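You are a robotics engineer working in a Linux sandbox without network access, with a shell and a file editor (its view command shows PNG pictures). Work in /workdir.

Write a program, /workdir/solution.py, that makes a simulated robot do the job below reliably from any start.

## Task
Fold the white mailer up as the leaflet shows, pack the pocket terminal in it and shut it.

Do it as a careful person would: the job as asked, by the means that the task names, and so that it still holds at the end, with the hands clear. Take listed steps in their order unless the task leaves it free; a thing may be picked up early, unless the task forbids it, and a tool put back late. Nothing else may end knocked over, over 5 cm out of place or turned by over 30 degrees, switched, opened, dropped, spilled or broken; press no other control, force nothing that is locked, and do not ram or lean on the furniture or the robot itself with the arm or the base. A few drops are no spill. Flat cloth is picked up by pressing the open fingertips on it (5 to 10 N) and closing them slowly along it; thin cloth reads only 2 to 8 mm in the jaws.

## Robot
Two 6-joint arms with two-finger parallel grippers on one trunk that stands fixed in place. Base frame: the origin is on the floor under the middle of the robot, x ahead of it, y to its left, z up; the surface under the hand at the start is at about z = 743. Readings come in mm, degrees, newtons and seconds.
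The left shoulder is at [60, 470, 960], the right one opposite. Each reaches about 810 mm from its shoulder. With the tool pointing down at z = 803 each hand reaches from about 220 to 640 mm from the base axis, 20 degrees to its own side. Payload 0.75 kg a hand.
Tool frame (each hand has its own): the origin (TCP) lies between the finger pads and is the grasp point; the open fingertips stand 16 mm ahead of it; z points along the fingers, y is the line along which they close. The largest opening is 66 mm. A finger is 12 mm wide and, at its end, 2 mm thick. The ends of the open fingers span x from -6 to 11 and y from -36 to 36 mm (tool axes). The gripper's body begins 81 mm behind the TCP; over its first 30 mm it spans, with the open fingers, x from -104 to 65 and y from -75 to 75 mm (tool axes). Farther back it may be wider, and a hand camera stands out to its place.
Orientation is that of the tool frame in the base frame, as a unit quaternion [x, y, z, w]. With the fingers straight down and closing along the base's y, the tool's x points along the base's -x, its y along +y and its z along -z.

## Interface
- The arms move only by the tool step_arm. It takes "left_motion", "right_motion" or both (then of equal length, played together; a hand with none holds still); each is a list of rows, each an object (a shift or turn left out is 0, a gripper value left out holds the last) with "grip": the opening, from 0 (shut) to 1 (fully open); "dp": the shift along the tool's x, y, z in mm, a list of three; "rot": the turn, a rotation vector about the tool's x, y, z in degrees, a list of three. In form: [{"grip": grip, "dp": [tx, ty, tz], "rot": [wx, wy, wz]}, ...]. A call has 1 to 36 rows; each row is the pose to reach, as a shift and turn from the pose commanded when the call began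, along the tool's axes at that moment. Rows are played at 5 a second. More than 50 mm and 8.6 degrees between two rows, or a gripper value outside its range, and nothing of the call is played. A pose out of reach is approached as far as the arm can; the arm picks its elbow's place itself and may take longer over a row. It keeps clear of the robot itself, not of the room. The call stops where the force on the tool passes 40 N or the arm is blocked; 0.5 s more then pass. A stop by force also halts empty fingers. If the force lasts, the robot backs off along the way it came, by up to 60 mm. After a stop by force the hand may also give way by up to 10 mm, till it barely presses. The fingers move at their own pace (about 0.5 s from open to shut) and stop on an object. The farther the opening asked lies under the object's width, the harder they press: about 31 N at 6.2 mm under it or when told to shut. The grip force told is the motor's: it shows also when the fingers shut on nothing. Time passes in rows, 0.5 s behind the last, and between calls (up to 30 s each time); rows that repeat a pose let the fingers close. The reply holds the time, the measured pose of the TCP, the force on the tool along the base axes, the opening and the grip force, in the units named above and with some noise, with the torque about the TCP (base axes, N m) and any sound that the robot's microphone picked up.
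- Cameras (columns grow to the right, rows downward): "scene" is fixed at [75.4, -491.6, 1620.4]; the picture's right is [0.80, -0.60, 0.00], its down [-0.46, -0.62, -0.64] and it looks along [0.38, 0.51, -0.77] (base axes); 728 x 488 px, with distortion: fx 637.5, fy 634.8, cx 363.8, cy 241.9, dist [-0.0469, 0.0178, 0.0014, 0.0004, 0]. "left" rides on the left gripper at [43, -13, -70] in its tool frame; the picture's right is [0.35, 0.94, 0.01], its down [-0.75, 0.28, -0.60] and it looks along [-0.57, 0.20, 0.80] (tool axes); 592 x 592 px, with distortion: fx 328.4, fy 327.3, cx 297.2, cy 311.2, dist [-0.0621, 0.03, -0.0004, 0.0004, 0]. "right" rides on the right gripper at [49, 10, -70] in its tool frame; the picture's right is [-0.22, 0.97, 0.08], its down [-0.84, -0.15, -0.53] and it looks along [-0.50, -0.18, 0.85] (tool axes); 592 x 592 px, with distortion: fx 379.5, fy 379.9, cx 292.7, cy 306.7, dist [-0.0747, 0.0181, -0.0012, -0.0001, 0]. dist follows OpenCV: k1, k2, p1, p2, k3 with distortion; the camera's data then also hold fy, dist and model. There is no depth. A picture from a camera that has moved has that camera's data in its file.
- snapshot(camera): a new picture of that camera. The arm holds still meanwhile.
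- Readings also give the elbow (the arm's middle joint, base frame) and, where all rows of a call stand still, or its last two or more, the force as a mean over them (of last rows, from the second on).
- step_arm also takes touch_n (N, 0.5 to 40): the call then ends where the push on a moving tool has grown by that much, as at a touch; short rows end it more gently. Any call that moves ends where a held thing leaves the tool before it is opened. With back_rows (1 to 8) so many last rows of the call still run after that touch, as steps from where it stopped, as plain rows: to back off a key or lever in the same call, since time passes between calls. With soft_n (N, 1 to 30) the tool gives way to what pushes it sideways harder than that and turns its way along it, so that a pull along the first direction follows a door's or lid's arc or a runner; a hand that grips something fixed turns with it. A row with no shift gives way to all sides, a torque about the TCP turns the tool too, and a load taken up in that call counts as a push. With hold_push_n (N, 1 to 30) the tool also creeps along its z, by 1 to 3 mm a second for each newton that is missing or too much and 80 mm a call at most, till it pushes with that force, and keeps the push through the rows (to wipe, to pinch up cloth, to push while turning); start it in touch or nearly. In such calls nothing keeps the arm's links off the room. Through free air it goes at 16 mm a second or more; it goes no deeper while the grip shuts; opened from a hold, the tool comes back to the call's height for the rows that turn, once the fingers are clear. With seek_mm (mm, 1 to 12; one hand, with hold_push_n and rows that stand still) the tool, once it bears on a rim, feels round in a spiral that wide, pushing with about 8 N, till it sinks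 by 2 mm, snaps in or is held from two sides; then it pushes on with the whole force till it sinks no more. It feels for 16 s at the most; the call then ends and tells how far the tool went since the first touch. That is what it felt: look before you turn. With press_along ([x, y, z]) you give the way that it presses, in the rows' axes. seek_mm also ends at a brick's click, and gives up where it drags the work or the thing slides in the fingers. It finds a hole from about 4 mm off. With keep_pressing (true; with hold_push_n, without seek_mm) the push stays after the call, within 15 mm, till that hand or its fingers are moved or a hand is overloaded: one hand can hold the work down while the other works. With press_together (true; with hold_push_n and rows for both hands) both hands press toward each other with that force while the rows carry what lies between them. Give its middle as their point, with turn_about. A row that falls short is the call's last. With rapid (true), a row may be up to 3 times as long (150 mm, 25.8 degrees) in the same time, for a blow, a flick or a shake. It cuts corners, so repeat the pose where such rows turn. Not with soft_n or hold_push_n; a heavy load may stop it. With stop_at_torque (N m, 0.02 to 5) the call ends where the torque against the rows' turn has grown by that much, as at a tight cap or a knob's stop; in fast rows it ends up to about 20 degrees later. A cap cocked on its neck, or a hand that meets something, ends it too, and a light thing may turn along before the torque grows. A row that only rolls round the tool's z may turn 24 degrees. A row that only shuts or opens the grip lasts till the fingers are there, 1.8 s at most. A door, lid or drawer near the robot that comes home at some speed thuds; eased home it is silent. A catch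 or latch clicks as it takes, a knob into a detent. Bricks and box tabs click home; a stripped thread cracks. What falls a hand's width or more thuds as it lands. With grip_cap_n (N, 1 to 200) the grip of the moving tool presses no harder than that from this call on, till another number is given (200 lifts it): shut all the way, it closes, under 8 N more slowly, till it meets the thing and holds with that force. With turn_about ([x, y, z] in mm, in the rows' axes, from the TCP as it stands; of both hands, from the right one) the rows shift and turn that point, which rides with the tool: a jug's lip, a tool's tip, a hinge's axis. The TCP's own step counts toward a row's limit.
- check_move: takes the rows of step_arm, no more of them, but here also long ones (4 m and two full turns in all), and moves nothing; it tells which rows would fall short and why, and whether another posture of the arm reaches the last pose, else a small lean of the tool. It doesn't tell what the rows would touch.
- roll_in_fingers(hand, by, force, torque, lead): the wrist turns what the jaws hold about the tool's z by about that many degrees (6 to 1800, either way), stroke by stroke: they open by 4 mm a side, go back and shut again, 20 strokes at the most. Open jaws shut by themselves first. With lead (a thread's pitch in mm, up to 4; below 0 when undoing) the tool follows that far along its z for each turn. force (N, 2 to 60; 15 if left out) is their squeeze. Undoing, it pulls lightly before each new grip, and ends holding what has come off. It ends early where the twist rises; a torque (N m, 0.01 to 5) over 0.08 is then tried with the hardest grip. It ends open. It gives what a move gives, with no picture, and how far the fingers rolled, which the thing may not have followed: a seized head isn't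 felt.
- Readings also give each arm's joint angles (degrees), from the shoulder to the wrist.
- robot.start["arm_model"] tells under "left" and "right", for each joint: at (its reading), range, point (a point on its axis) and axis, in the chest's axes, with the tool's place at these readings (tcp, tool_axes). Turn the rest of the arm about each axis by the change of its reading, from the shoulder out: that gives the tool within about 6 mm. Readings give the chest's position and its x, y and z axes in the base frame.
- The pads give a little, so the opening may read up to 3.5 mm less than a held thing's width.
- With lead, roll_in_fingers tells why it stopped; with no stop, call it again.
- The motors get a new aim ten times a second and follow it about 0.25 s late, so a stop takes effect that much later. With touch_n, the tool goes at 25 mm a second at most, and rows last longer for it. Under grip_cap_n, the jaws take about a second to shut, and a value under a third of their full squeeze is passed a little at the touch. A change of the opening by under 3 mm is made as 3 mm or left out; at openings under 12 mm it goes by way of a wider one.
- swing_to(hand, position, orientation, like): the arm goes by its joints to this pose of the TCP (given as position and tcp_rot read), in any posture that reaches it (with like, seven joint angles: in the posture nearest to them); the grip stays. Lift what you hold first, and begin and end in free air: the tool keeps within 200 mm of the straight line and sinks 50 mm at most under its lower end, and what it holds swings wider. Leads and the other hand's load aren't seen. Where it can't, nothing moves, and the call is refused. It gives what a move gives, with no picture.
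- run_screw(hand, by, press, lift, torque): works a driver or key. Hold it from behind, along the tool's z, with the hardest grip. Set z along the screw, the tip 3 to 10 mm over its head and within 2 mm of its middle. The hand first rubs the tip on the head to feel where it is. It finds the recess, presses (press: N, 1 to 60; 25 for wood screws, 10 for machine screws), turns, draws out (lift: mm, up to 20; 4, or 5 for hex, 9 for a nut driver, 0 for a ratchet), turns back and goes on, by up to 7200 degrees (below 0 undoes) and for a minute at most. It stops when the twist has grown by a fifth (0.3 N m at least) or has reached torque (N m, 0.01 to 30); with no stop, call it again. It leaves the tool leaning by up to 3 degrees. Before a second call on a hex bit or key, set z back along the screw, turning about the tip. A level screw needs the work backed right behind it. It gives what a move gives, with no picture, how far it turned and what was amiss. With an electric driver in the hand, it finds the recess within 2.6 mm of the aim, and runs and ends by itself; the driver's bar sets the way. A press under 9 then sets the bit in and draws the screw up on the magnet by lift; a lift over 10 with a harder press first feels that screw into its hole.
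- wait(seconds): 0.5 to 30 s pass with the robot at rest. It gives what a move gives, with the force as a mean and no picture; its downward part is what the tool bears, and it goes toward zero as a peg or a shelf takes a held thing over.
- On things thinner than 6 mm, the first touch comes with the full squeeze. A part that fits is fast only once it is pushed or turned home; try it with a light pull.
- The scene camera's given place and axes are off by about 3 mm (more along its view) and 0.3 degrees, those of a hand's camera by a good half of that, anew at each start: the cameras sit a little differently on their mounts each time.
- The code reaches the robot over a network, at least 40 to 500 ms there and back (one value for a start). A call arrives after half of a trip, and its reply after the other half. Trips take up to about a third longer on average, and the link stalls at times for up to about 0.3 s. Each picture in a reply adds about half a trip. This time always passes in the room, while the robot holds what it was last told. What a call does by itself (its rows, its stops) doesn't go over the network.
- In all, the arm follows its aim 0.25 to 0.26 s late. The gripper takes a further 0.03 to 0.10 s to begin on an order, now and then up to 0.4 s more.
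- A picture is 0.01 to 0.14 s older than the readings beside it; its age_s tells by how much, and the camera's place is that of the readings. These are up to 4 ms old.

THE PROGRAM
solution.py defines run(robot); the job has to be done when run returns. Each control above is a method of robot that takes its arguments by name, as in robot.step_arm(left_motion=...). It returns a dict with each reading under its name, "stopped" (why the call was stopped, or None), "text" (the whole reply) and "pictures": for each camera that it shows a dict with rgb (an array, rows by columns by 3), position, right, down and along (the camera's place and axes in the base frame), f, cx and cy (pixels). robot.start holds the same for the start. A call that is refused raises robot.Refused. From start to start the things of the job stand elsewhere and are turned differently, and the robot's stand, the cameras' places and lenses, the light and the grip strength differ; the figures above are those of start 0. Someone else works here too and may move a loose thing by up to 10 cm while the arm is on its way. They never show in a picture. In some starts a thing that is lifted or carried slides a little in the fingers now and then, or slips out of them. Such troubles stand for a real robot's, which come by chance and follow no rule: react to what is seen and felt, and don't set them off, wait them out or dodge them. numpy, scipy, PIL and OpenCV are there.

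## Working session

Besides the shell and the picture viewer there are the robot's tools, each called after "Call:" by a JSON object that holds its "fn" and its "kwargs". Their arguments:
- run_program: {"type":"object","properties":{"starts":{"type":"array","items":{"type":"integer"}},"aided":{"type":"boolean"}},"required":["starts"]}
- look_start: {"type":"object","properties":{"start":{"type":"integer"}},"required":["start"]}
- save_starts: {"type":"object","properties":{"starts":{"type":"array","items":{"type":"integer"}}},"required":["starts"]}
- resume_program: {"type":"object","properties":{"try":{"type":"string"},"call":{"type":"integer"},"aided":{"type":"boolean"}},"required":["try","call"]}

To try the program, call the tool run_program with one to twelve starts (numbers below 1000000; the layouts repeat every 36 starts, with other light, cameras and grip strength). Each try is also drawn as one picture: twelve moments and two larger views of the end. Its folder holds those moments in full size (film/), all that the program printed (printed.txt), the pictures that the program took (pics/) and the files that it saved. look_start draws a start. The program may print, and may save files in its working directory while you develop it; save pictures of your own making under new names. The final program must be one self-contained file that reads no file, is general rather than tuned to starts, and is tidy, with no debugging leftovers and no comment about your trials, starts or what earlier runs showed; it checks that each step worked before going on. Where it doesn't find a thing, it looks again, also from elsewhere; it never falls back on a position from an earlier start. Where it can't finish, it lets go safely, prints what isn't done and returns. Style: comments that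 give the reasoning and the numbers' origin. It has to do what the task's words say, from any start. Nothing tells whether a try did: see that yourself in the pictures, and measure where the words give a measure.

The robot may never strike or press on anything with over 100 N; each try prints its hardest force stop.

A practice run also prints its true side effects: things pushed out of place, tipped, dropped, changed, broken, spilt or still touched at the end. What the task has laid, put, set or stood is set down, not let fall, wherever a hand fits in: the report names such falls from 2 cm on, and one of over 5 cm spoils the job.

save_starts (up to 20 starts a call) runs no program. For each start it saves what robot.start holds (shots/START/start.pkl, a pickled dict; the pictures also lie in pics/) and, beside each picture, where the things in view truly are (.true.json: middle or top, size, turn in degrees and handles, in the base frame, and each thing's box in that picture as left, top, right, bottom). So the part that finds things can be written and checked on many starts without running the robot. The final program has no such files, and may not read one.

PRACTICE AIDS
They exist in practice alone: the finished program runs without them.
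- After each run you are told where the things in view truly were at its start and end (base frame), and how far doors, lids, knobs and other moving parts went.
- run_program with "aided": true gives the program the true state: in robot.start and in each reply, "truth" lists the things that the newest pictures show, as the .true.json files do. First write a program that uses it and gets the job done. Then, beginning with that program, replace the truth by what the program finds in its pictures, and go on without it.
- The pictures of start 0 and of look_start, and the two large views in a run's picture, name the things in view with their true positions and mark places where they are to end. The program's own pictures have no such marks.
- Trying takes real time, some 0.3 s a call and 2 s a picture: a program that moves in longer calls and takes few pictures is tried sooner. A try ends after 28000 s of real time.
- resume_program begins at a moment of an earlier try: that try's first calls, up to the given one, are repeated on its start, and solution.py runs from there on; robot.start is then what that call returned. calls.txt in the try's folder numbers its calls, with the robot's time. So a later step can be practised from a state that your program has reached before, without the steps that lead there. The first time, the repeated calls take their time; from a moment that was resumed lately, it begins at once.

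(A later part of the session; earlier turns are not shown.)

```bash
cd /workdir; sed -n 1,300p src/e_hand.py
```

```text
# --------------------------------------------------------------------------- what a hand does

WALL_Y, WALL_HEIGHT = 56., 53.  # the long walls' creases, and the lid's crease above the table
EAR_X, WING_X, LID_DEPTH = 93.4, 87.6, 109.6  # the creases of the ears, the wings and the flap
UP, OUT, IN = vec(0, 0, 1), vec(1, 0, 0), vec(-1, 0, 0)
TO_FRONT, TO_BACK = vec(0, -1, 0), vec(0, 1, 0)


def crease_force(angle, lever, rest=0.):
    """The push that holds a long crease: 3.5 N mm a degree, and it keeps 55 % of its deepest fold."""
    return 3.5 * np.clip(angle - rest, 0, .45 * angle + 5) / lever


def wall_axes(end, angle):
    """The directions up along a long wall, and square to it towards the inside."""
    return vec(0, end * cos(angle), sin(angle)), vec(0, -end * sin(angle), cos(angle))


class Hand:
    """One hand's moves, in the mailer's frame as the right hand makes them; the left mirrors them.

    Each move begins with a swing to a place beside the mailer and, unless it holds something, ends
    at one. The leans keep the gripper's body off the standing panels and the table.
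    """

    def __init__(self, side, job):
        self.side, self.job = side, job
        self.rig, self.arm, self.mailer = job.rig, job.rig.arms[side], job.mailer
        self.rise = 0.  # how much higher this hand feels the table than the cameras see it

    def aim(self, at, wrist, camera, opening=OPEN, finger=None, force=(0, 0, 0), rows=1):
        """`wrist` and `camera` are the directions in which these stand from the fingertips.

        With `finger`, `at` is meant for the pad of the finger that stands in that direction.
        """
        mirror = vec(self.side, 1, 1)
        z, camera = -unit(wrist) * mirror, camera * mirror
        x = unit(camera - (camera @ z) * z)
        y, at = np.cross(z, x), vec(*at) * mirror
        if finger is not None:
            at -= y * np.sign(y @ (finger * mirror)) * opening / 2
        frame = self.mailer.frame @ shift(0, 0, self.rise)
        return Aim(frame @ pose(np.array([x, y, z]).T, at), opening,
                   frame[:3, :3] @ (force * mirror), rows)

    def poke(self, at, tilt, towards, roll, force=(0, 0, 0), rows=2):
        """An aim for shut fingers; the camera is underneath, then rolled about the fingers."""
        wrist = lean(tilt, towards)
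        return self.aim(at, wrist, rot(*wrist * roll) @ lean(tilt + 90, towards), 0, None, force, rows)

    def beside(self, aim, x=0., y=0., z=0., **changes):
        return moved(aim, *self.mailer.frame[:3, :3] @ vec(x * self.side, y, z), **changes)

    def with_mailer_at(self, place, aim):
        """The aim as it would be if the mailer lay at another place."""
        motion = planar(*place, self.mailer.table) @ inverse(self.mailer.frame)
        return aim._replace(pose=motion @ aim.pose, force=motion[:3, :3] @ aim.force)

    def tip(self):
        """Where the fingertips are, by the arm's readings."""
        return apply(inverse(self.mailer.frame), self.arm.tip()[:3, 3]) * (self.side, 1, 1)

    def move(self, *aims):
        self.rig.move(self.arm, aims)

    def follow(self, aims, rest):
        """Play aims one by one and make up for what the soft arm misses; then play the rest."""
        extra, most = np.zeros(3), vec(15, 15, 4)
        for aim in aims:
            self.move(aim._replace(pose=shift(*extra) @ aim.pose))
            extra = np.clip(extra + .7 * (aim.pose - self.arm.tip())[:3, 3], -most, most)
        self.move(*[aim._replace(pose=shift(*extra) @ aim.pose) for aim in rest])

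    def check_pinch(self):
        if self.arm.width < .4:  # the jaws read 1 mm on the card
            raise Setback(f'the {self.arm.name} hand has missed the card')

    def swing(self, *aims):
        """Go by the joints to the first aim, in a posture that also serves for the others."""
        arm = self.arm
        q = arm.posture(aims)
        if q is None:
            raise Setback(f'a place is out of the {arm.name} arm\'s reach')
        gaps = [self.job.headroom(arm.hull(row)) for row in np.linspace(arm.planned, q, 12)]
        if min(gaps) >= min(gaps[0], gaps[-1], 40) - 10:
            with suppress(Refusal):
                return self.rig.turn_joints(arm, q)
        self.rig.park(arm)  # on the direct way the hand would dip, so turn it aloft
        self.rig.turn_joints(arm, np.r_[arm.PARKED, q[3:]])
        self.rig.turn_joints(arm, q)

    def perform(self, *parts, pause=0.):
        """Swing to the first aim and play the rest, resting between the parts."""
        self.swing(*[aim for part in parts for aim in part])
        jaws_ready = abs(parts[0][0].opening - self.arm.aim.opening) < 25
        self.move(parts[0][0]._replace(rows=0 if jaws_ready else 3), *parts[0][1:])
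        for part in parts[1:]:
            self.rig.call('wait', seconds=pause)
            self.move(*part)

    def view(self, target, wrist=lean(20), camera=OUT, distance=210.):
        """A picture of a point of the table (base frame), from as near as the arm reaches."""
        aim = self.with_mailer_at((*target[:2], WORK_YAW), self.aim((0, 0, 0), wrist, camera))
        # The clear part of the picture is centred 24 degrees off the fingers, away from the camera.
        aim = aim._replace(pose=aim.pose @ shift(.44 * distance - 5, 0, -distance))
        for _ in range(15):
            if self.arm.posture([aim], margin=8) is None:
                aim = moved(aim, *40 * unit((350, -300 * self.side) - aim.pose[:2, 3]))
        if abs(difference(self.arm.aim.pose, aim.pose)).max() > 8:
            self.swing(aim)
        if self.arm.aim.opening < OPEN:
            self.move(aim._replace(rows=3))
        return self.rig.picture(self.arm)

    def withdraw(self):
        """Let go and back out along the fingers, then upwards, as far as the arm can."""
        here = moved(self.arm.aim, rows=3)
        if self.job.headroom(self.arm.hull(self.arm.q)) > 40:
            return
        ajar = here._replace(opening=min(OPEN, max(self.arm.width + 8, 24)))
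        back = ajar._replace(pose=shift(0, 0, 15) @ here.pose @ shift(0, 0, -60),
                             opening=max(ajar.opening, 45))
        for aim in (ajar, back, self.beside(back, 50, 0, 50), self.beside(back, 120, 0, 90)):
            try:
                self.move(aim)
            except Setback as setback:
                print(f'while the {self.arm.name} hand withdrew, {setback}')

    # ---- moving and holding the mailer

    def feel_table(self, aim):
        """Press on the table with an aim that should just touch it; in touch it reads 0.7 mm."""
        self.move(aim._replace(force=-7 * UP, rows=5))
        self.rise = np.clip(self.rise + (self.arm.tip() - aim.pose)[2, 3] - .7, -9, 9)

    def push(self, push, places):
        """Slide the flat blank through the places, with shut fingertips on the table at its rim."""
        point, inward = push.point * (self.side, 1, 1), push.inward * (self.side, 1, 1)
        way = apply(planar(*places[0]), push.point) - apply(planar(*self.mailer.place), push.point)

        def route(tilt, camera):
            def at(gap, z, force=0., rows=1):
                return self.aim(point - (gap + 5) * inward + (z + 5 * sin(tilt)) * UP,
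                                cos(tilt) * UP + sin(tilt) * inward, camera, 0, None, -force * UP, rows)

            return [at(9, 110), at(9, 15, rows=4), at(9, 0, 3, 3),
                    *[self.with_mailer_at(place, at(0, 0, 3)) for place in places],
                    *[self.with_mailer_at(places[-1], aim)
                      for aim in (at(6, 0, rows=2), at(10, 15), at(10, 110))]]

        # The soft arm digs fingertips in unless they trail; from a ratio of about 1 on they jam.
        leans = ((0, -.2), (12, -.2), (22, .3), (32, .67), (22, .67), (12, .67))
        for (tilt, most), camera in product(leans, (-inward, inward)):
            aloft, near, down, *_ = aims = route(tilt, camera)
            if (self.arm.posture(aims) is not None
                    and self.arm.digging(self.arm.joints(down.pose), way) < most):
                self.swing(*aims)
                self.move(aloft._replace(rows=3), near)
                self.feel_table(down)
                return self.move(*route(tilt, camera)[1:])
        raise Setback(f'the {self.arm.name} arm has no posture for the push')

    def hold_down(self, x, y, force, opening, wrist):
        """Press lightly first, then add what the reading lacks: the joints' friction adds up to 8 N."""
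        press = self.aim((x, y, 4.5), wrist, wrist - UP, opening, force=-10 * UP, rows=3)
        self.perform([self.beside(press, max(0, 170 - x), 0, 110), moved(press, z=60),
                      moved(press, z=12), moved(press, rows=2), press])
        self.move(press._replace(force=-np.clip(10 + force - self.arm.force[2], 10, force) * UP))

    def hold_floor(self):
        """Press on the floor hard enough that the other hand's 16 N on an ear don't shift it."""
        self.hold_down(30, max(0, 272 - self.mailer.place[0]), 22, 30, lean(20))

    def hold_behind_front_wall(self):
        """Press nearly in line with the push on the front wall, so that it can't turn the mailer."""
        self.hold_down(16, 28, 18, 20, lean(31, -10))

    def hold_side_flap(self, force):
        """Press on the flat inner wall; the spread fingers keep the mailer from turning."""
        self.hold_down(162, 0, force, OPEN, lean(25))

    def lift_off(self):
        here = self.arm.aim
        self.move(moved(here, z=10, rows=2), moved(here, z=65),
                  self.beside(here, 190 - self.tip()[0], 0, 110))

    def at_front_wall(self, angle, up, opening, rows=1):
        return self.aim(vec(42, -WALL_Y, 1) + up * wall_axes(FRONT, angle)[0], lean(35), IN, opening,
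                        rows=rows)

    def grip_front_wall(self):
        """Take the front wall from above, which also stands it upright."""
        at, angle = self.at_front_wall, self.mailer.fold['wall', FRONT]
        wide = 30 + abs(90 - angle) / 2
        over = moved(at(angle, 36, wide), z=36)
        self.perform([self.beside(over, 140, 0, 60), over, at(angle, 28, wide, 3),
                      at((angle + 90) / 2, 26, 22), at(90, 26, 12), at(90, 26, 0, 3)])
        self.check_pinch()

    def release_front_wall(self):
        """Follow the wall as it springs back, or it would push the light mailer away."""
        at, angle = self.at_front_wall, min(self.mailer.fold['wall', FRONT] + 4, 88)
        wide = 35 + (90 - angle) / 2
        over = moved(at(angle, 36, wide), z=36)
        self.move(at(89, 26, 12), at((angle + 90) / 2, 26, 22, 2), at(angle, 28, wide, 2), over,
                  self.beside(over, 140, 0, 70, opening=OPEN))
        self.mailer.fold['wall', FRONT] = angle

    def carry_mailer(self, place):
        """Bring the gripped mailer to a place, just clear of the table."""
        here, there = self.arm.aim, self.with_mailer_at(place, self.arm.aim)
        step = abs(difference(self.mailer.frame, planar(*place, self.mailer.table)))
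        if step[2] > 2.5 or step.max() > 7:
            self.move(moved(here, z=5), moved(there, z=5, rows=6), moved(there, rows=2))
            self.mailer.place = vec(*place)

    # ---- the long walls and their ears

    def lift_ear(self, end):
        """Bend a flat ear up by its edge: pushed with 16 N, the edge sticks to the pad."""
        def at(x, z, force=(0, 0, 0), rows=1):
            return self.aim((x, 76 * end, z), lean(6), TO_FRONT, finger=OUT, force=force, rows=rows)

        edge = EAR_X + 52
        self.perform([at(190, 120), at(edge + 7, 15)])
        self.feel_table(at(edge + 7, 0))  # the pad has to be right on it to meet the thin edge
        self.move(at(edge + 7, 0, (0, 0, -4), 2), at(edge, 0, (-16, 0, -4), 3),
                  at(edge, 0, (-16, 0, 4), 5),
                  *[at(EAR_X + 52 * cos(a), 52 * sin(a), (-13 * cos(a), 0, -6.5 * sin(a)))
                    for a in (30, 48)], at(150, 45, rows=2), at(190, 110))

    def at_wall(self, end, x, angle, slope, sweep, opening=OPEN, up=38., rows=2):
        """The lower pad under a wall; the hand slopes out of the wall's plane and sweeps in it."""
        along, inward = wall_axes(end, angle)
        wrist = cos(slope) * (cos(sweep) * OUT + sin(sweep) * along) + sin(slope) * inward
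        force = crease_force(angle, up) * (inward + IN / 2) if opening else -4 * UP
        return self.aim(vec(x, WALL_Y * end, 1) + up * along, wrist,
                        (sin(sweep) * OUT - cos(sweep) * along) * end, opening, -inward, force, rows)

    def raise_wall(self, end, holder, place):
        """Slide a finger under the lifted ear, lever the wall up, pinch it and fold it over.

        A fingertip that rubs forward on the table jams, and one that lifts the ear over 5 mm from
        its crease only folds the ear. So it goes in aloft, and slides down the ear to the crease.
        """
        at = partial(self.at_wall, end)
        levering = {BACK: ((84, 17, 34, 4), (82, 30, 28, 10), (80, 45, 18, 18), (80, 60, 0, 29)),
                    FRONT: ((84, 17, 38, 3), (80, 30, 35, 10), (78, 45, 28, 20), (78, 60, 17, 32),
                            (78, 76, 0, 45))}[end]
        x, angle, *grip = levering[-1]
        if self.mailer.fold['wall', end] < 35:
            route = [moved(at(190, 0, 40, 0, up=24), z=80), moved(at(158, 0, 40, 0, up=24), z=15),
                     moved(at(155, 0, 40, 0, up=24), z=4.5, rows=3),
                     moved(at(138, 0, 40, 0, up=27), z=4.5, rows=2),
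                     moved(at(112, 0, 40, 0, up=41), z=6, rows=3, force=UP),
                     moved(at(96, 0, 40, 0, up=41), z=5, rows=3),
                     moved(at(87, 0, 40, 0, up=41), rows=5, force=-2 * UP),
                     at(85, 5, 39, 0, up=41, rows=4)]
        else:  # there is room under the wall already
            route = [moved(at(190, *levering[0][1:]), z=80), moved(at(165, *levering[0][1:]))]
        route += [*[at(*row, rows=3) for row in levering],
                  *[at(x, angle, *grip, opening, rows=1) for opening in (55, 44, 33, 22, 12)],
                  at(x, angle, *grip, 0, rows=3)]
        # Beyond 116 degrees the pinching finger would meet the floor.
        folding = [at(x, 116, *grip, 0, rows=10), at(x, max(angle, 66), *grip, 0, rows=6)]
        self.swing(*route, *folding)
        self.move(*route)
        self.check_pinch()
        holder.lift_off()
        self.move(*folding)
        self.carry_mailer(place)
        ajar = moved(self.arm.aim, opening=50, rows=3)
        self.move(ajar, self.beside(ajar, 85, 0, 20), self.beside(ajar, 130, 0, 80, opening=OPEN))

    def crease_front_wall(self, deepest):
        """Push the raised wall far over with the outer pad of open jaws, and ease it back."""
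        rest = np.clip(self.mailer.fold['wall', FRONT], 40, 85)

        def at(angle, gap=0., rows=2):
            along, inward = wall_axes(FRONT, angle)
            return self.aim(vec(40, -WALL_Y, 1) + 38 * along - (2 + gap) * inward, lean(35), IN, 34,
                            TO_FRONT, crease_force(angle, 38, rest) * inward * (gap == 0), rows)

        # The pad rises more than the wall's edge does, or friction would hold the edge down.
        astride = moved(at(90, 52 * cos(rest) + 8), z=52 * sin(rest) - 58, rows=2)
        clear = moved(at(90, 14), z=35)
        self.perform([self.beside(astride, 130, 0, 100), moved(astride, z=45), astride,
                      *map(at, np.linspace(90, deepest, 7))],
                     [*map(at, (135, 120, 105)), at(90, 2), at(90, 14, 4), clear,
                      self.beside(clear, 130, 0, 70, opening=OPEN)], pause=2)

    def crease_back_wall(self, deepest):
        """Push the raised wall far over from behind the lid, and ease it back."""
        rest = max(self.mailer.fold['wall', BACK], 40)
        # By the wall's angle: the fingertips' x and height on the wall, and the hand's lean and
        # azimuth. They keep the hand behind the lid and within the arm's reach.
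        table = np.array(((45, 118, 54, 65, 27), (70, 85, 68, 62, 36), (90, 70, 73, 59, 41),
                          (125, 70, 66, 50, 45), (160, 70, 64, 40, 50)))
```

```bash
cd /workdir; sed -n 300,570p src/e_hand.py
```

```text
                          (125, 70, 66, 50, 45), (160, 70, 64, 40, 50)))

        def at(angle, gap=0.):
            along, inward = wall_axes(BACK, angle)
            x, up, *posture = (np.interp(angle, table[:, 0], column) for column in table.T[1:])
            return self.poke(vec(x, WALL_Y, 0) + up * along - (3 + gap) * inward, *posture, -30,
                             crease_force(angle, up, rest) * inward * (gap == 0))

        before, after = at(min(rest, 75), 15), at(80, 16)
        self.perform([self.beside(before, 120, 0, 70), self.beside(before, 80, 0, 20), before,
                      *map(at, np.linspace(rest, deepest, 9)[1:])],
                     [at(130), at(115), at(100), at(88, 5), after, self.beside(after, 90, 0, 20),
                      self.beside(after, 150, 0, 80, opening=OPEN)], pause=3)

    @staticmethod
    def behind_ear(end, angle, radius, gap, z):
        """A point outside of an upright wall's ear, and the push that holds the ear there."""
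        along, inward = vec(cos(angle), -end * sin(angle), 0), vec(-sin(angle), -end * cos(angle), 0)
        return (vec(EAR_X, WALL_Y * end, z) + radius * along - gap * inward,
                crease_force(angle, radius) / 2 * inward)  # its crease is half as stiff as a long one

    def fold_back_ear(self, deepest):
        """Sweep the ear round its crease; the last push is low, so that it doesn't unfold the wall."""
        def at(angle, gap=4.):
            z, tilt = (np.interp(angle, (40, 100), ends) for ends in ((30, 17), (55, 48)))
            point, force = self.behind_ear(BACK, angle, 38, gap, z)
            return self.poke(point + 3 * TO_BACK, tilt, -25, 90, force * (gap == 4))

        # Come square onto the ear from well outside: fingers that meet its edge end-on jam there.
        self.perform([self.beside(at(0, 42), 100, 0, 80), self.beside(at(0, 42), 40, 0, 5), at(0, 42),
                      *map(at, np.linspace(0, deepest, 9))],
                     [at(125), at(100), at(80), at(70, 10), self.beside(at(70, 10), 50, 0, 20),
                      self.beside(at(70, 10), 110, 0, 90)], pause=3)

    def at_front_ear(self, angle, gap=12.):
        """Upright fingers beside a front ear; they are 12 mm thick at the height of its top."""
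        point, force = self.behind_ear(FRONT, angle, 34, gap, 28)
        return self.aim(point, lean(12), IN, 0, None, force * (gap == 12), 2)

    def straighten_front_ear(self, deepest):
        at = self.at_front_ear
        before = at(self.mailer.fold['ear', self.side, FRONT], -25)
        self.perform([self.beside(before, 40, 0, 110), moved(before, z=40), before, at(0, -12),
                      at(deepest, -12), at(0, -20), self.beside(at(0, -20), 40, 0, 110)])

    def fold_front_ear(self, deepest):
        at = self.at_front_ear
        before, after = at(-25, 25), at(80, 22)  # creasing the wall has bent its ears back
        self.perform([self.beside(before, 40, 0, 110), moved(before, z=40), before,
                      *map(at, np.linspace(-25, deepest, 11))],
                     [at(130), at(105), at(85), after, self.beside(after, 50, 0, 110)], pause=2)

    # ---- the side walls

    def raise_side(self, holder):
        """The holder tips the mailer by its front wall, so that fingers get under the side flap."""
        def at(x, z, rows=2):
            return self.aim((x, -8, z), lean(50), TO_FRONT, 0, rows=rows)

        route = [at(250, 110), at(224, 22), at(184, 22, 3), at(168, 48), at(140, 70), at(110, 82),
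                 at(85, 85), at(145, 72, 8), at(220, 120)]
        level = holder.arm.aim._replace(rows=4)
        pivot = self.mailer.frame @ shift(-95.8 * self.side, 0, 0)
        self.swing(*route)
        self.move(route[1])
        holder.move(level._replace(
            pose=pivot @ pose(rot(y=-10 * self.side)) @ inverse(pivot) @ level.pose))
        self.move(*route[2:4])
        holder.move(level)
        self.move(*route[4:])

    def at_side(self, x, z, tilt, opening, rows=1, force=(0, 0, 0)):
        return self.aim((x, -8, z), lean(tilt) + .1 * TO_FRONT, TO_BACK, opening, IN, force, rows)

    def roll_side(self):
        """Sweep the inner wall over the ears with the inner finger, while the outer one backs it up."""
        at = self.at_side

        def sweep(a):
            x, tilt = 91 - 38 * cos(a), np.interp(a, (-10, 20, 45, 75), (22, 20, 12, 2))
            span = 96 - x + np.interp(a, (-50, -25, -5), (14, 10, 0))
            return at(x, 53.5 - 38 * sin(a), tilt, span / cos(tilt), force=-3 * UP * (a > -20))

        def behind(a, back=0.):
            return self.aim(vec(96 + 44 * cos(a), -8, 44 * sin(a)) + back * lean(20),
                            lean(20) + .1 * TO_FRONT, TO_BACK, OPEN, OUT, rows=2)

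        outer, top, inner = (self.mailer.fold[part, self.side] for part in ('outer', 'top', 'inner'))
        if top + inner < 45:  # the back of the inner finger stands the straight flap up
            route = [at(215, 120, 8, 24), at(210, 45, 8, 24, 2), at(185, 45, 8, 24, 2),
                     at(155, 68, 10, 24, 2), at(110, 86, 15, 24, 3), at(85, 90, 22, 24, 2),
                     *map(sweep, range(-50, 76, 10))]
        else:  # it is half rolled already: take it between the jaws
            first = max(outer - 14, 7)
            route = [behind(first, 130), behind(first, 40), *map(behind, np.linspace(first, 87, 5)),
                     *map(sweep, range(-20, 76, 10))]
        self.perform(route)
        if self.tip()[2] > 32:
            raise Setback('something blocks the inner wall')

    def pinching_side(self, tilt, opening=0., rows=5):
        return self.at_side(EAR_X - 17.5 * sin(tilt) - opening / 2, 16, tilt, opening, rows)

    def rock_side(self):
        """Pinch the double wall and lean in: that shears the inner wall down into its slots."""
        self.move(self.pinching_side(5))
        if self.arm.width > 7:  # the tabs are stuck on the floor, and leaning out lifts them
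            self.move(self.pinching_side(12))
        self.move(self.pinching_side(-17))
        # Open before leaning back, or the shear would pull the tabs out again.
        self.move(self.arm.aim._replace(opening=16, rows=3), self.pinching_side(5, 16, 3))

    def release_side(self):
        self.move(self.at_side(72, 30, 5, 40, 2), self.at_side(64, 100, 6, OPEN),
                  self.at_side(170, 130, 6, OPEN))

    # ---- the lid

    @staticmethod
    def lid_point(angle, x, up, inward, wall=90.):
        """A point by the lid, which leans forward by `angle`; `wall` is the back wall's angle."""
        along, normal = wall_axes(BACK, 90 + angle)
        return vec(x, WALL_Y, 0) + WALL_HEIGHT * wall_axes(BACK, wall)[0] + up * along + inward * normal

    def at_lid(self, angle, tilt, x, up, inward, opening, rows=1, wall=90., force=(0, 0, 0)):
        """The jaws astride the lid's plane, with the front pad `inward` of it."""
        along, normal = wall_axes(BACK, 90 + angle)
        return self.aim(self.lid_point(angle, x, up, inward, wall), cos(tilt) * along + sin(tilt) * OUT,
                        IN, opening, normal, force, rows)

    def bend_lid_back(self, deepest):
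        def at(angle, rows, force=0.):
            return self.aim(self.lid_point(angle, 60, 60, 3), lean(45, -25), IN, 0, None,
                            -force * wall_axes(BACK, 90 + angle)[1], rows)

        self.perform([self.beside(at(25, 1), 130, 0, 50), at(25, 1), at(0, 2, 1),
                      *[at(deepest * share / 3, 2, 2) for share in (1, 2, 3)], at(deepest * .4, 10),
                      at(10, 1), self.beside(at(10, 1), 130, 0, 60)])

    def pinch_lid(self, upright, force=(0, 0, 0)):
        """Take the lid by its side and stand it up, on a back wall that is then upright too."""
        def at(angle, wall, opening, rows=1, x=68, up=42, force=(0, 0, 0)):
            return self.at_lid(angle, 62, x, up, opening / 2, opening, rows, wall, force)

        wall = self.mailer.fold['wall', BACK]
        now = (self.mailer.fold['lid'] + wall - 90, wall)
        self.perform([at(*now, 40, x=190, up=90), at(*now, 40, x=150, up=70), at(*now, 40, 3),
                      at(*now, 20), at(*now, 0, 3),
                      *[at(*angles, 0, 3, force=force) for angles in np.linspace(now, (upright, 90), 4)]])
        self.check_pinch()
        self.mailer.fold.update({'lid': upright, ('wall', BACK): 90.})

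    def hold_back_wall(self):
        """Pull the wall to 92 degrees, where its ears meet the floor, and ease it back to 87."""
        self.pinch_lid(0, force=(0, -1.2, -10))
        holding = self.arm.aim
        self.move(holding._replace(force=self.mailer.frame[:3, :3] @ (0, -6, -15), rows=4))
        goal = self.tip()[1] + WALL_HEIGHT * sin(5)
        self.move(self.beside(holding, 0, goal - WALL_Y, force=holding.force, rows=3))
        for _ in range(5):
            if abs(goal - self.tip()[1]) > 1:
                self.ease_back(.7 * (goal - self.tip()[1]))

    def ease_back(self, y):
        self.move(self.beside(self.arm.aim, 0, y, force=self.arm.aim.force, rows=2))

    def release_lid(self, upright):
        at = partial(self.at_lid, upright, 62)
        self.move(at(68, 42, 22, 44, 3), at(160, 80, 22, 44), at(200, 110, 22, 44))

    def fold_flap(self, upright, deepest):
        """Sweep the tuck flap round its crease, with the outside of the front finger."""
        at = partial(self.at_lid, upright, 30)

        def sweep(a, rows=1):
            return at(30, LID_DEPTH + 36 * cos(a), 36 * sin(a), 44, rows)

        self.perform([at(150, 210, -16, 44), at(90, 200, -16, 44), at(30, 146, -16, 44, 2),
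                      *map(sweep, np.linspace(0, deepest, 9)), sweep(90, 2), sweep(70, 2),
                      sweep(45, 2), at(120, 190, 20, 44, 2), at(190, 180, 20, 44)])

    def at_flap(self, radius, opening, rows=1):
        lid, flap = self.mailer.fold['lid'], self.mailer.fold['flap']
        along, normal = wall_axes(BACK, 90 + lid + flap)
        return self.aim(self.lid_point(lid, 25, LID_DEPTH, 0) + radius * along,
                        cos(45) * along + sin(45) * OUT, OUT, opening, rows=rows)

    def grip_flap(self):
        """Hold the lid by its folded flap, which leaves both wings free."""
        at = self.at_flap
        self.perform([self.beside(at(90, OPEN), 150), at(75, OPEN), at(22, OPEN, 3), at(22, 30),
                      at(22, 0, 3)])
        self.check_pinch()

    def release_flap(self):
        at = self.at_flap
        self.move(at(22, 50, 3), at(75, 50, 2), self.beside(at(90, OPEN), 150))

    def fold_wing(self):
        """Sweep a wing round its crease and pinch it flat on the lid; it springs back to square."""
        at = partial(self.at_lid, self.mailer.fold['lid'], 66)

        def sweep(a):
            return at(WING_X + 33 * cos(a), 60, 33 * sin(a), 44 if a < 100 else 40 * sin(a), 2)

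        self.perform([at(200, 110, -16, 44), at(WING_X + 33, 60, -16, 44, 2),
                      *map(sweep, range(0, 181, 18)), *map(sweep, (160, 140, 120)),
                      at(68, 60, 42, 48, 2), at(72, 60, 56, OPEN, 2), at(125, 80, 56, OPEN, 3),
                      at(220, 140, 56, OPEN)])

    def crease_lid(self):
        """Press the lid nearly shut from behind, so that it comes to rest half open."""
        def at(angle, force=0.):
            return self.aim(self.lid_point(angle, 25, 85, -3), lean(40, 35), UP, 0, None,
                            force * wall_axes(BACK, 90 + angle)[1])

        behind = at(min(self.mailer.fold['lid'], 0) - 15)
        self.perform([self.beside(behind, 160, 0, 60), behind, *[at(a, 1.3) for a in range(-5, 86, 10)],
                      *map(at, range(75, 20, -10)), self.beside(at(25), 160, 0, 60)])

    def behind_back_wall(self, gap, rows=2):
        return self.aim((35, WALL_Y + gap, 44), lean(52, 36), UP, 0, rows=rows)

    def back_up(self):
        """Stand the fingertips behind the back wall, since the mailer slides under 2 N."""
        at = self.behind_back_wall
        self.perform([self.beside(at(24), 170, 0, 100), self.beside(at(24), 60, 0, 10), at(19),
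                      at(4, 3)])

    def leave_back(self):
        self.move(self.behind_back_wall(19), self.beside(self.behind_back_wall(24), 170, 0, 100))

    def tuck_in(self):
        """Bend the flap in with the front finger while the rear one lowers the lid; press it home.

        At 115 degrees the flap's edge passes 12 mm behind the wall, and as far from the terminal.
        """
        rest = self.mailer.fold['lid'], self.mailer.fold['flap']

        def wrist(lid):  # the hand turns with the lid, so that the fingertips don't have to slide
            return lean(15) + sin(max(lid - 58, 0)) * TO_FRONT

        def on_flap(lid, flap):
            inward = wall_axes(BACK, 90 + lid + flap)[1]
            point = self.lid_point(lid, 0, LID_DEPTH + 28 * cos(flap), 28 * sin(flap)) - inward
            return self.aim(point, wrist(lid), IN, 51, TO_FRONT,
                            .45 * crease_force(flap, 28, rest[1]) * inward, 3)

        def on_lid(lid, turn, down):
            return self.aim(self.lid_point(lid, 0, 55, -2), wrist(turn), IN, OPEN, TO_BACK,
                            -down * UP, 3)

        above = moved(on_flap(*rest), z=30)
        path = ((56, 65), (58, 85), (58, 100), (58, 110), (58, 115), (63, 115), (69, 115), (75, 112))
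        tucking = [*[on_flap(*angles) for angles in path], on_lid(77, 72, 3), on_lid(84, 64, 5),
                   on_lid(90, 58, 8)]
        leaving = [on_lid(91, 58, 14), on_lid(90, 58, 0), moved(on_lid(90, 58, 0), z=20, rows=4),
                   self.beside(on_lid(90, 58, 0), 170, 0, 115)]
        self.swing(self.beside(above, 170, 0, 20), above, *tucking, *leaving)
        self.move(above, on_flap(*rest))
        self.follow(tucking, leaving)

    # ---- the terminal

    def at_terminal(self, place, style, z, opening, rows=1, back=0.):
        """The jaws across the terminal's width; a style is which way round, its pitch and its roll."""
        way, pitch, roll = style
        turn = rot(z=way) @ rot(180 + roll) @ rot(y=pitch)
        middle = planar(*place, self.mailer.table + self.rise + z)
        return Aim(middle @ pose(turn) @ shift(0, 0, -back), opening, np.zeros(3), rows)
```

```bash
cd /workdir; cat src/f_job.py
```

```text
# ----------------------------------------------------------------------------------- the job

NOMINAL_TABLE = 740.  # only a first guess; the height is measured on the blank
# Leans and camera sides like those of the work, so that the calibration holds where it is needed.
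SURVEY_POSTURES = ((lean(45, -20), TO_FRONT), (lean(40, -10), UP), (lean(20), OUT))
WORK_POSTURES = ((lean(8), TO_FRONT), (lean(50, 35), UP), (lean(15), IN), *SURVEY_POSTURES)
# The hand may lean along the terminal freely, but across it only till a finger nears the table.
GRASP_STYLES = sorted(product((0, 180), (0, 15, 30, 42), (0, -12, 12)),
                      key=lambda style: style[1] + 3 * abs(style[2]))
GRASP_HEIGHT = 14.  # half the terminal's height
LIFT = 30.  # clears the small parts on the table
LID_UPRIGHT = 5.  # the lid's angle while its flap is folded


class Unfinished(Exception):
    """A step has failed in all its attempts."""


class Job:
    def __init__(self, robot):
        self.rig = Rig(robot)
        self.mailer = Mailer((0, 0, WORK_YAW), NOMINAL_TABLE)  # not seen yet
        self.hands = {side: Hand(side, self) for side in SIDES}
        self.room = self.work_place = self.terminal = None
        self.sightings = []
        self.lifted_ears = {FRONT: set(), BACK: set()}

    def headroom(self, points):
        """Roughly how near points come to the table, the platform, the mailer or other things."""
        height = points[:, 2] - self.mailer.table
        card = apply(self.mailer.frame, folded(self.mailer.panel_frames(), FACE, FACE_PANEL))
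        gaps = [height, np.maximum(points[:, 0] - PLATFORM_FRONT, points[:, 2] - PLATFORM_TOP),
                KDTree(card).query(points)[0]]
        if self.room:  # the only tall thing nearby is the leaflet, and it leans back by 35 degrees
            gaps.append(self.room.clearance(points) + .7 * height)
        return np.min(gaps)

    def attempt(self, goal, step, attempts=6):
        """Repeat step(attempt) till it reports success; after a setback the hands let go first."""
        for attempt in range(attempts):
            try:
                if step(attempt):
                    return
            except Setback as setback:
                print(f'{goal}: {setback}')
                self.withdraw()
        raise Unfinished(goal)

    def withdraw(self):
        """The hand at work goes first, while the other one still holds the mailer."""
        for hand in sorted(self.hands.values(), key=lambda hand: hand.arm is not self.rig.last_moved):
            hand.withdraw()

    # ---- looking

    def overviews(self, spacing=230):
        """Views that together cover the table within reach."""
        for hand in self.hands.values():
            self.rig.park(hand.arm)
        yield self.rig.picture(self.rig.stand)
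        for side, y in product((RIGHT, LEFT), range(100, 450, spacing)):
            yield self.hands[side].view((440, -side * y), UP, TO_FRONT, 280)

    def calibrate_on_blank(self, postures):
        """Look at the flat blank in several postures, and fit the arms, the blank and the table."""
        mailer, views, sightings = self.mailer, [], []
        for side in (RIGHT, LEFT):
            self.rig.park(self.hands[-side].arm)
            views += [self.hands[side].view(apply(mailer.frame, FACE.mean(0)), *posture)
                      for posture in postures]
        self.rig.park(self.hands[LEFT].arm)
        views.append(self.rig.picture(self.rig.stand))
        for view in views:
            _, place = spot_blank(view, mailer.table, mailer.place[2] + np.arange(-12, 13, 4))
            camera = inverse(planar(*place, mailer.table)) @ view.camera()
            sightings.append(sight_blank(view, camera, rest=len(self.sightings)))
        sightings = list(filter(None, sightings))
        if len(sightings) < len(views) / 2:
            raise Setback('the blank does not show clearly')
        mailer.place, mailer.table = calibrate([*self.rig.arms.values(), self.rig.stand],
                                               self.sightings + sightings, mailer.table)
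        self.sightings += sightings
        for hand in self.hands.values():
            hand.rise = 0.
        return views

    def survey(self, _):
        """Find the blank, the terminal and the bare table, and choose where to fold."""
        mailer, views = self.mailer, list(self.overviews())
        score, mailer.place = max((spot_blank(view, mailer.table) for view in views), key=itemgetter(0))
        if score < .4:
            raise Setback('the blank is not in sight')
        more_views = self.calibrate_on_blank(SURVEY_POSTURES)
        self.search_terminal(views[1:] + more_views)
        self.room = Room(views + more_views, mailer, self.terminal)
        self.work_place = self.room.work_place()
        return True

    def search_terminal(self, views=()):
        """Close overviews follow on the given views, since the fingers hide a part of each."""
        self.find_terminal(chain(views, self.overviews(115)))

    def find_terminal(self, views):
        for view in views:
            score, place = spot_terminal(view, self.mailer.table)
            if score > .62:  # other things reach 0.5 at most
                self.terminal = place
                return
        raise Setback('the terminal is not in sight')

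    def look(self, expected=None):
        """Measure the mailer's place and folds; `expected` names the folds that may have changed."""
        for _ in range(2):
            before = self.mailer.place.copy()
            middle = apply(self.mailer.frame, (0, 15, 0))
            views = [hand.view(middle) for hand in self.hands.values()]
            found = track(self.mailer, views + [self.rig.picture(self.rig.stand)], expected or {})
            if found and np.linalg.norm((self.mailer.place - before)[:2]) < 40:
                return views
            if not found:
                track(self.mailer, list(self.overviews()), expected or {})
        raise Setback('the mailer does not show clearly')

    # ---- making room

    def choose_grasp(self, routes):
        """The hand and the most upright grasp that can carry the terminal along one of the routes."""
        for bend, style, side in product((8, 0), GRASP_STYLES, (RIGHT, LEFT)):
            hand = self.hands[side]
            pick = [hand.at_terminal(self.terminal, style, GRASP_HEIGHT + lift, OPEN, back=back)
                    for back, lift in ((130, 0), (0, 0), (0, LIFT))]
            for route in routes(side) if hand.arm.at_ease(pick, bend) else ():
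                aims = pick + [hand.at_terminal(place, style, z, 0) for place, z in route]
                if hand.arm.at_ease(aims, bend):
                    return hand, style, route, aims
        raise Setback('the terminal is out of reach')

    def carry_terminal(self, routes):
        """Pick the terminal up and set it down; routes(side) yields lists of places and heights."""
        self.search_terminal()
        hand, style, route, aims = self.choose_grasp(routes)
        self.rig.park(self.hands[-hand.side].arm)

        def at(place, z, opening, rows=1, back=0.):
            return hand.at_terminal(place, style, z, opening, rows, back)

        def holding():
            return abs(hand.arm.width - TERMINAL[1]) < 5

        def check_grip():
            if not holding():
                raise Setback('the terminal is not in the jaws')

        def set_down(place, z):
            hand.move(at(place, z - 2, 0, 4), at(place, z, 63, 3), at(place, z + 25, 63, 4))

        # The jaws clear the terminal by 4 mm a side, so look again from right above it.
        hand.swing(*aims)
        for look in range(4):
            aimed_at = self.terminal
            hand.move(at(aimed_at, GRASP_HEIGHT, OPEN, 2, 95))
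            self.find_terminal([self.rig.picture(hand.arm)])
            if look and np.linalg.norm((self.terminal - aimed_at)[:2]) < 4:
                break
        hand.move(*[at(self.terminal, GRASP_HEIGHT, OPEN, 3, back) for back in (60, 25, 0)],
                  at(self.terminal, GRASP_HEIGHT, 0, 4))
        check_grip()
        *way, (place, height) = [(self.terminal, GRASP_HEIGHT + LIFT), *route]
        try:
            hand.move(*[at(*stop, 0, 3) for stop in way])
            check_grip()
            hand.move(at(place, height + 15, 0, 3))
        except Setback:
            if holding():
                hand.move(moved(hand.arm.aim, z=30), at(*way[0], 0))
                set_down(self.terminal, GRASP_HEIGHT)
            raise
        set_down(place, height)
        hand.move(*[at(stop, max(z, 95), OPEN) for stop, z in way[:1:-1]], moved(at(*way[1], OPEN), z=100))
        self.terminal = place

    def park_terminal(self, attempt):
        if attempt:
            self.search_terminal()
        places = self.room.parking_places(self.terminal, self.mailer, self.work_place)

        def routes(side):
            own = [place for place in places if place[1] * side < 0]
            return ([(place + (0, 0, turn), GRASP_HEIGHT + lift) for lift in (LIFT, 0)]
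                    for place, turn in product(own[:30], (0, 180)))

        if places:
            self.carry_terminal(routes)
            self.search_terminal()
            self.look()
        return not self.room.parking_places(self.terminal, self.mailer, self.work_place)

    def push_blank(self, failed, _):
        """Make one push; `failed` lists the pushes that went wrong since the blank last moved."""
        if failed:
            self.look()
        before = self.mailer.place
        if off_line(before) > 12:
            side, push, places = plan_push(self.room, before, self.terminal, failed)
            failed.append(push)
            self.rig.park(self.hands[-side].arm)
            self.hands[side].push(push, places)
            self.mailer.place = places[-1]
            self.look()
            if abs(self.mailer.place - before).max() > 5:
                failed.clear()
        return off_line(self.mailer.place) <= 12

    def line_up_blank(self):
        self.attempt('bringing the blank between the hands', partial(self.push_blank, []), 20)

    # ---- folding

    def fold(self, goal, moves, angles, clicks=0):
        """Make moves(attempt) till a look shows them done; `angles` maps panels to (usual, least)."""
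        def step(attempt):
            if attempt:
                self.look(usual)
            if not (attempt and reached()):
                self.fetch_mailer(vec(14, 14, 4.5) / (2 if attempt else 1))
                moves(min(attempt, 3))
                self.look(usual)
            return reached()

        def reached():
            return self.rig.clicks >= clicks and all(
                (self.mailer.fold[name] - least) * np.sign(angle) >= 0
                for name, (angle, least) in angles.items())

        clicks += self.rig.clicks
        usual = {name: angle for name, (angle, _) in angles.items()}
        self.attempt(goal, step)

    def grip(self, side):
        """The hand that holds the mailer by its front wall, at the work place."""
        hand = self.hands[side]
        hand.grip_front_wall()
        hand.carry_mailer(self.work_place)
        return hand

    def fetch_mailer(self, tolerance):
        """Bring the mailer back if it has strayed, by whatever part of it can be got at."""
        stray, fold = self.mailer.place - self.work_place, self.mailer.fold
        if np.all(abs(stray) < tolerance) or max(fold['wing', side] for side in SIDES) > 30:
            return  # folded wings are in the way of a grip
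        if fold['wall', FRONT] >= 35:
            self.grip(LEFT if stray[1] > 0 else RIGHT).release_front_wall()
            self.look()
        elif fold['wall', BACK] >= 35:
            self.raise_wall(BACK)
            self.look()
        else:
            self.line_up_blank()

    def raise_wall(self, end, attempt=0):
        side = end if attempt == 2 else -end  # this hand reaches better; the other has a fresh ear
        worker, holder = self.hands[side], self.hands[-side]
        self.lifted_ears[end].add(side)
        holder.hold_floor()
        if max(self.mailer.fold['ear', side, end], self.mailer.fold['wall', end]) < 15:
            worker.lift_ear(end)
        worker.raise_wall(end, holder, self.work_place)

    def straighten_front_ear(self, side, attempt):
        """An ear that points inwards would prop the front wall up on the side flap."""
        holder = self.grip(-side)
        self.hands[side].straighten_front_ear(-25 - 8 * attempt)
        holder.release_front_wall()

    def crease_front_wall(self, attempt):
        self.hands[RIGHT].hold_behind_front_wall()
        self.hands[LEFT].crease_front_wall(152 + 4 * attempt)
        self.hands[RIGHT].lift_off()

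    def crease_back_wall(self, attempt):
        self.hands[RIGHT].hold_side_flap(28)  # the lid sweeps over the whole floor
        self.hands[LEFT].crease_back_wall(146 + 4 * attempt)
        self.hands[RIGHT].lift_off()

    def fold_back_ear(self, side, attempt):
        self.hands[-side].hold_side_flap(22)
        self.hands[side].fold_back_ear(158 + 4 * attempt)
        self.hands[-side].lift_off()

    def fold_front_ear(self, side, attempt):
        holder = self.grip(-side)  # else the push tips the wall inwards, and the ear digs in
        self.hands[side].fold_front_ear(158 + 4 * attempt)
        holder.release_front_wall()

    def raise_side(self, side, _):
        holder = self.grip(-side)
        self.hands[side].raise_side(holder)
        holder.release_front_wall()

    def lock_first_side(self, _):
        """Both long walls have to stand at 83 to 90 degrees, or they or their ears are in the way.

        The front wall stays so when it is let go gently; the back wall is held by the lid.
        """
        if self.mailer.fold['wall', FRONT] < 83:
            self.grip(LEFT).release_front_wall()
            self.look()
        holder = self.hands[LEFT]
        holder.hold_back_wall()
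        self.lock_side(RIGHT, partial(holder.ease_back, -3))
        holder.release_lid(0)

    def lock_second_side(self, _):
        holder = self.grip(RIGHT)
        self.lock_side(LEFT, lambda: None)
        holder.release_front_wall()

    def lock_side(self, side, readjust):
        """Rock the rolled wall till both its tabs have clicked; readjust() changes the hold."""
        hand, both = self.hands[side], self.rig.clicks + 2
        hand.roll_side()
        for _ in range(4):
            hand.rock_side()
            if self.rig.clicks >= both:
                break
            readjust()
        hand.release_side()

    def open_lid(self, attempt):
        holder = self.grip(RIGHT)
        self.hands[LEFT].bend_lid_back(-65 - 5 * attempt)
        holder.release_front_wall()

    def pack(self, attempt):
        def routes(side):  # in from the side and in front of the lid, 25 mm above the walls
            x, y, _ = apply(inverse(self.mailer.frame), self.terminal)
            first = (230 * side, -30, GRASP_HEIGHT + LIFT) if abs(x) > 190 else (x, y, 90)
            stops = (first, (200 * side, -30, 90), (0, -15, 90), (0, 0, 85), (0, 0, GRASP_HEIGHT + CARD))
            return ([(place_of(self.mailer.frame @ planar(*at, turn)), z) for *at, z in stops]
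                    for turn in (0, 180) if x * side > 0)

        def packed():
            self.search_terminal(self.look())
            corners = placed(self.terminal, grid((-1, 1), (-1, 1)).reshape(-1, 3) * TERMINAL / 2)
            return outside(NAMES.index('floor'), apply(inverse(self.mailer.frame), corners)).max() < 3

        if attempt and packed():
            return True
        self.carry_terminal(routes)
        return packed()

    def fold_flap(self, attempt):
        self.hands[LEFT].pinch_lid(LID_UPRIGHT)
        # A flap folded further would no longer press on the front wall, which keeps the lid shut.
        self.hands[RIGHT].fold_flap(LID_UPRIGHT, 115 + 5 * attempt)
        self.hands[LEFT].release_lid(LID_UPRIGHT)

    def fold_wing(self, side, _):
        self.hands[-side].grip_flap()
        self.hands[side].fold_wing()
        self.hands[-side].release_flap()

    def shut(self, _):
        self.hands[LEFT].back_up()
        self.hands[RIGHT].tuck_in()
        self.hands[LEFT].leave_back()

    def do(self):
        self.attempt('finding the mailer and the terminal', self.survey)
        self.attempt('putting the terminal aside', self.park_terminal)
        self.line_up_blank()
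        self.attempt('measuring the blank', lambda _: self.calibrate_on_blank(WORK_POSTURES))
        for end in (BACK, FRONT):
            self.fold('raising the long walls', partial(self.raise_wall, end),
                      {('wall', end): (55, 35), **{('ear', side, end): (1, -45) for side in SIDES}})
        for side in self.lifted_ears[FRONT]:
            self.fold('straightening the lifted ear', partial(self.straighten_front_ear, side),
                      {('ear', side, FRONT): (-6, 4), ('wall', FRONT): (60, 35)})
        self.fold('standing the front wall upright', self.crease_front_wall,
                  {('wall', FRONT): (87, 83), **{('ear', side, FRONT): (-22, 45) for side in SIDES}})
        self.fold('standing the back wall upright', self.crease_back_wall, {('wall', BACK): (81, 75)})
        for (end, fold_ear), side in product(((BACK, self.fold_back_ear), (FRONT, self.fold_front_ear)),
                                             SIDES):
            self.fold('folding the ears in', partial(fold_ear, side), {('ear', side, end): (88, 80)})
        for side in SIDES:
            self.fold('raising the side walls', partial(self.raise_side, side),
                      {('outer', side): (44, 33)})
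        for side, lock_side in ((RIGHT, self.lock_first_side), (LEFT, self.lock_second_side)):
            self.fold('locking the side walls', lock_side,
                      {('outer', side): (90, 83), ('top', side): (90, 0), ('inner', side): (90, 0)},
                      clicks=2)
            self.mailer.lock(side)
        self.fold('making way for the terminal', self.open_lid, {'lid': (-28, -21)})
        self.attempt('packing the terminal', self.pack)
        self.fold('folding the tuck flap', self.fold_flap, {'flap': (58, 42)})
        for side in SIDES:
            self.fold('folding the wings in', partial(self.fold_wing, side), {('wing', side): (90, 83)})
        self.fold('lowering the lid', lambda _: self.hands[LEFT].crease_lid(), {'lid': (40, 28)})
        self.fold('shutting the lid', self.shut, {'lid': (90, 85), 'flap': (90, 70)})


def run(robot):
    job = Job(robot)
    try:
        job.do()
        print('Done: the terminal is in the folded mailer, and its lid is shut.')
    except Unfinished as goal:
        job.withdraw()
        print(f'Not done: {goal}, and all that comes after it.')
```

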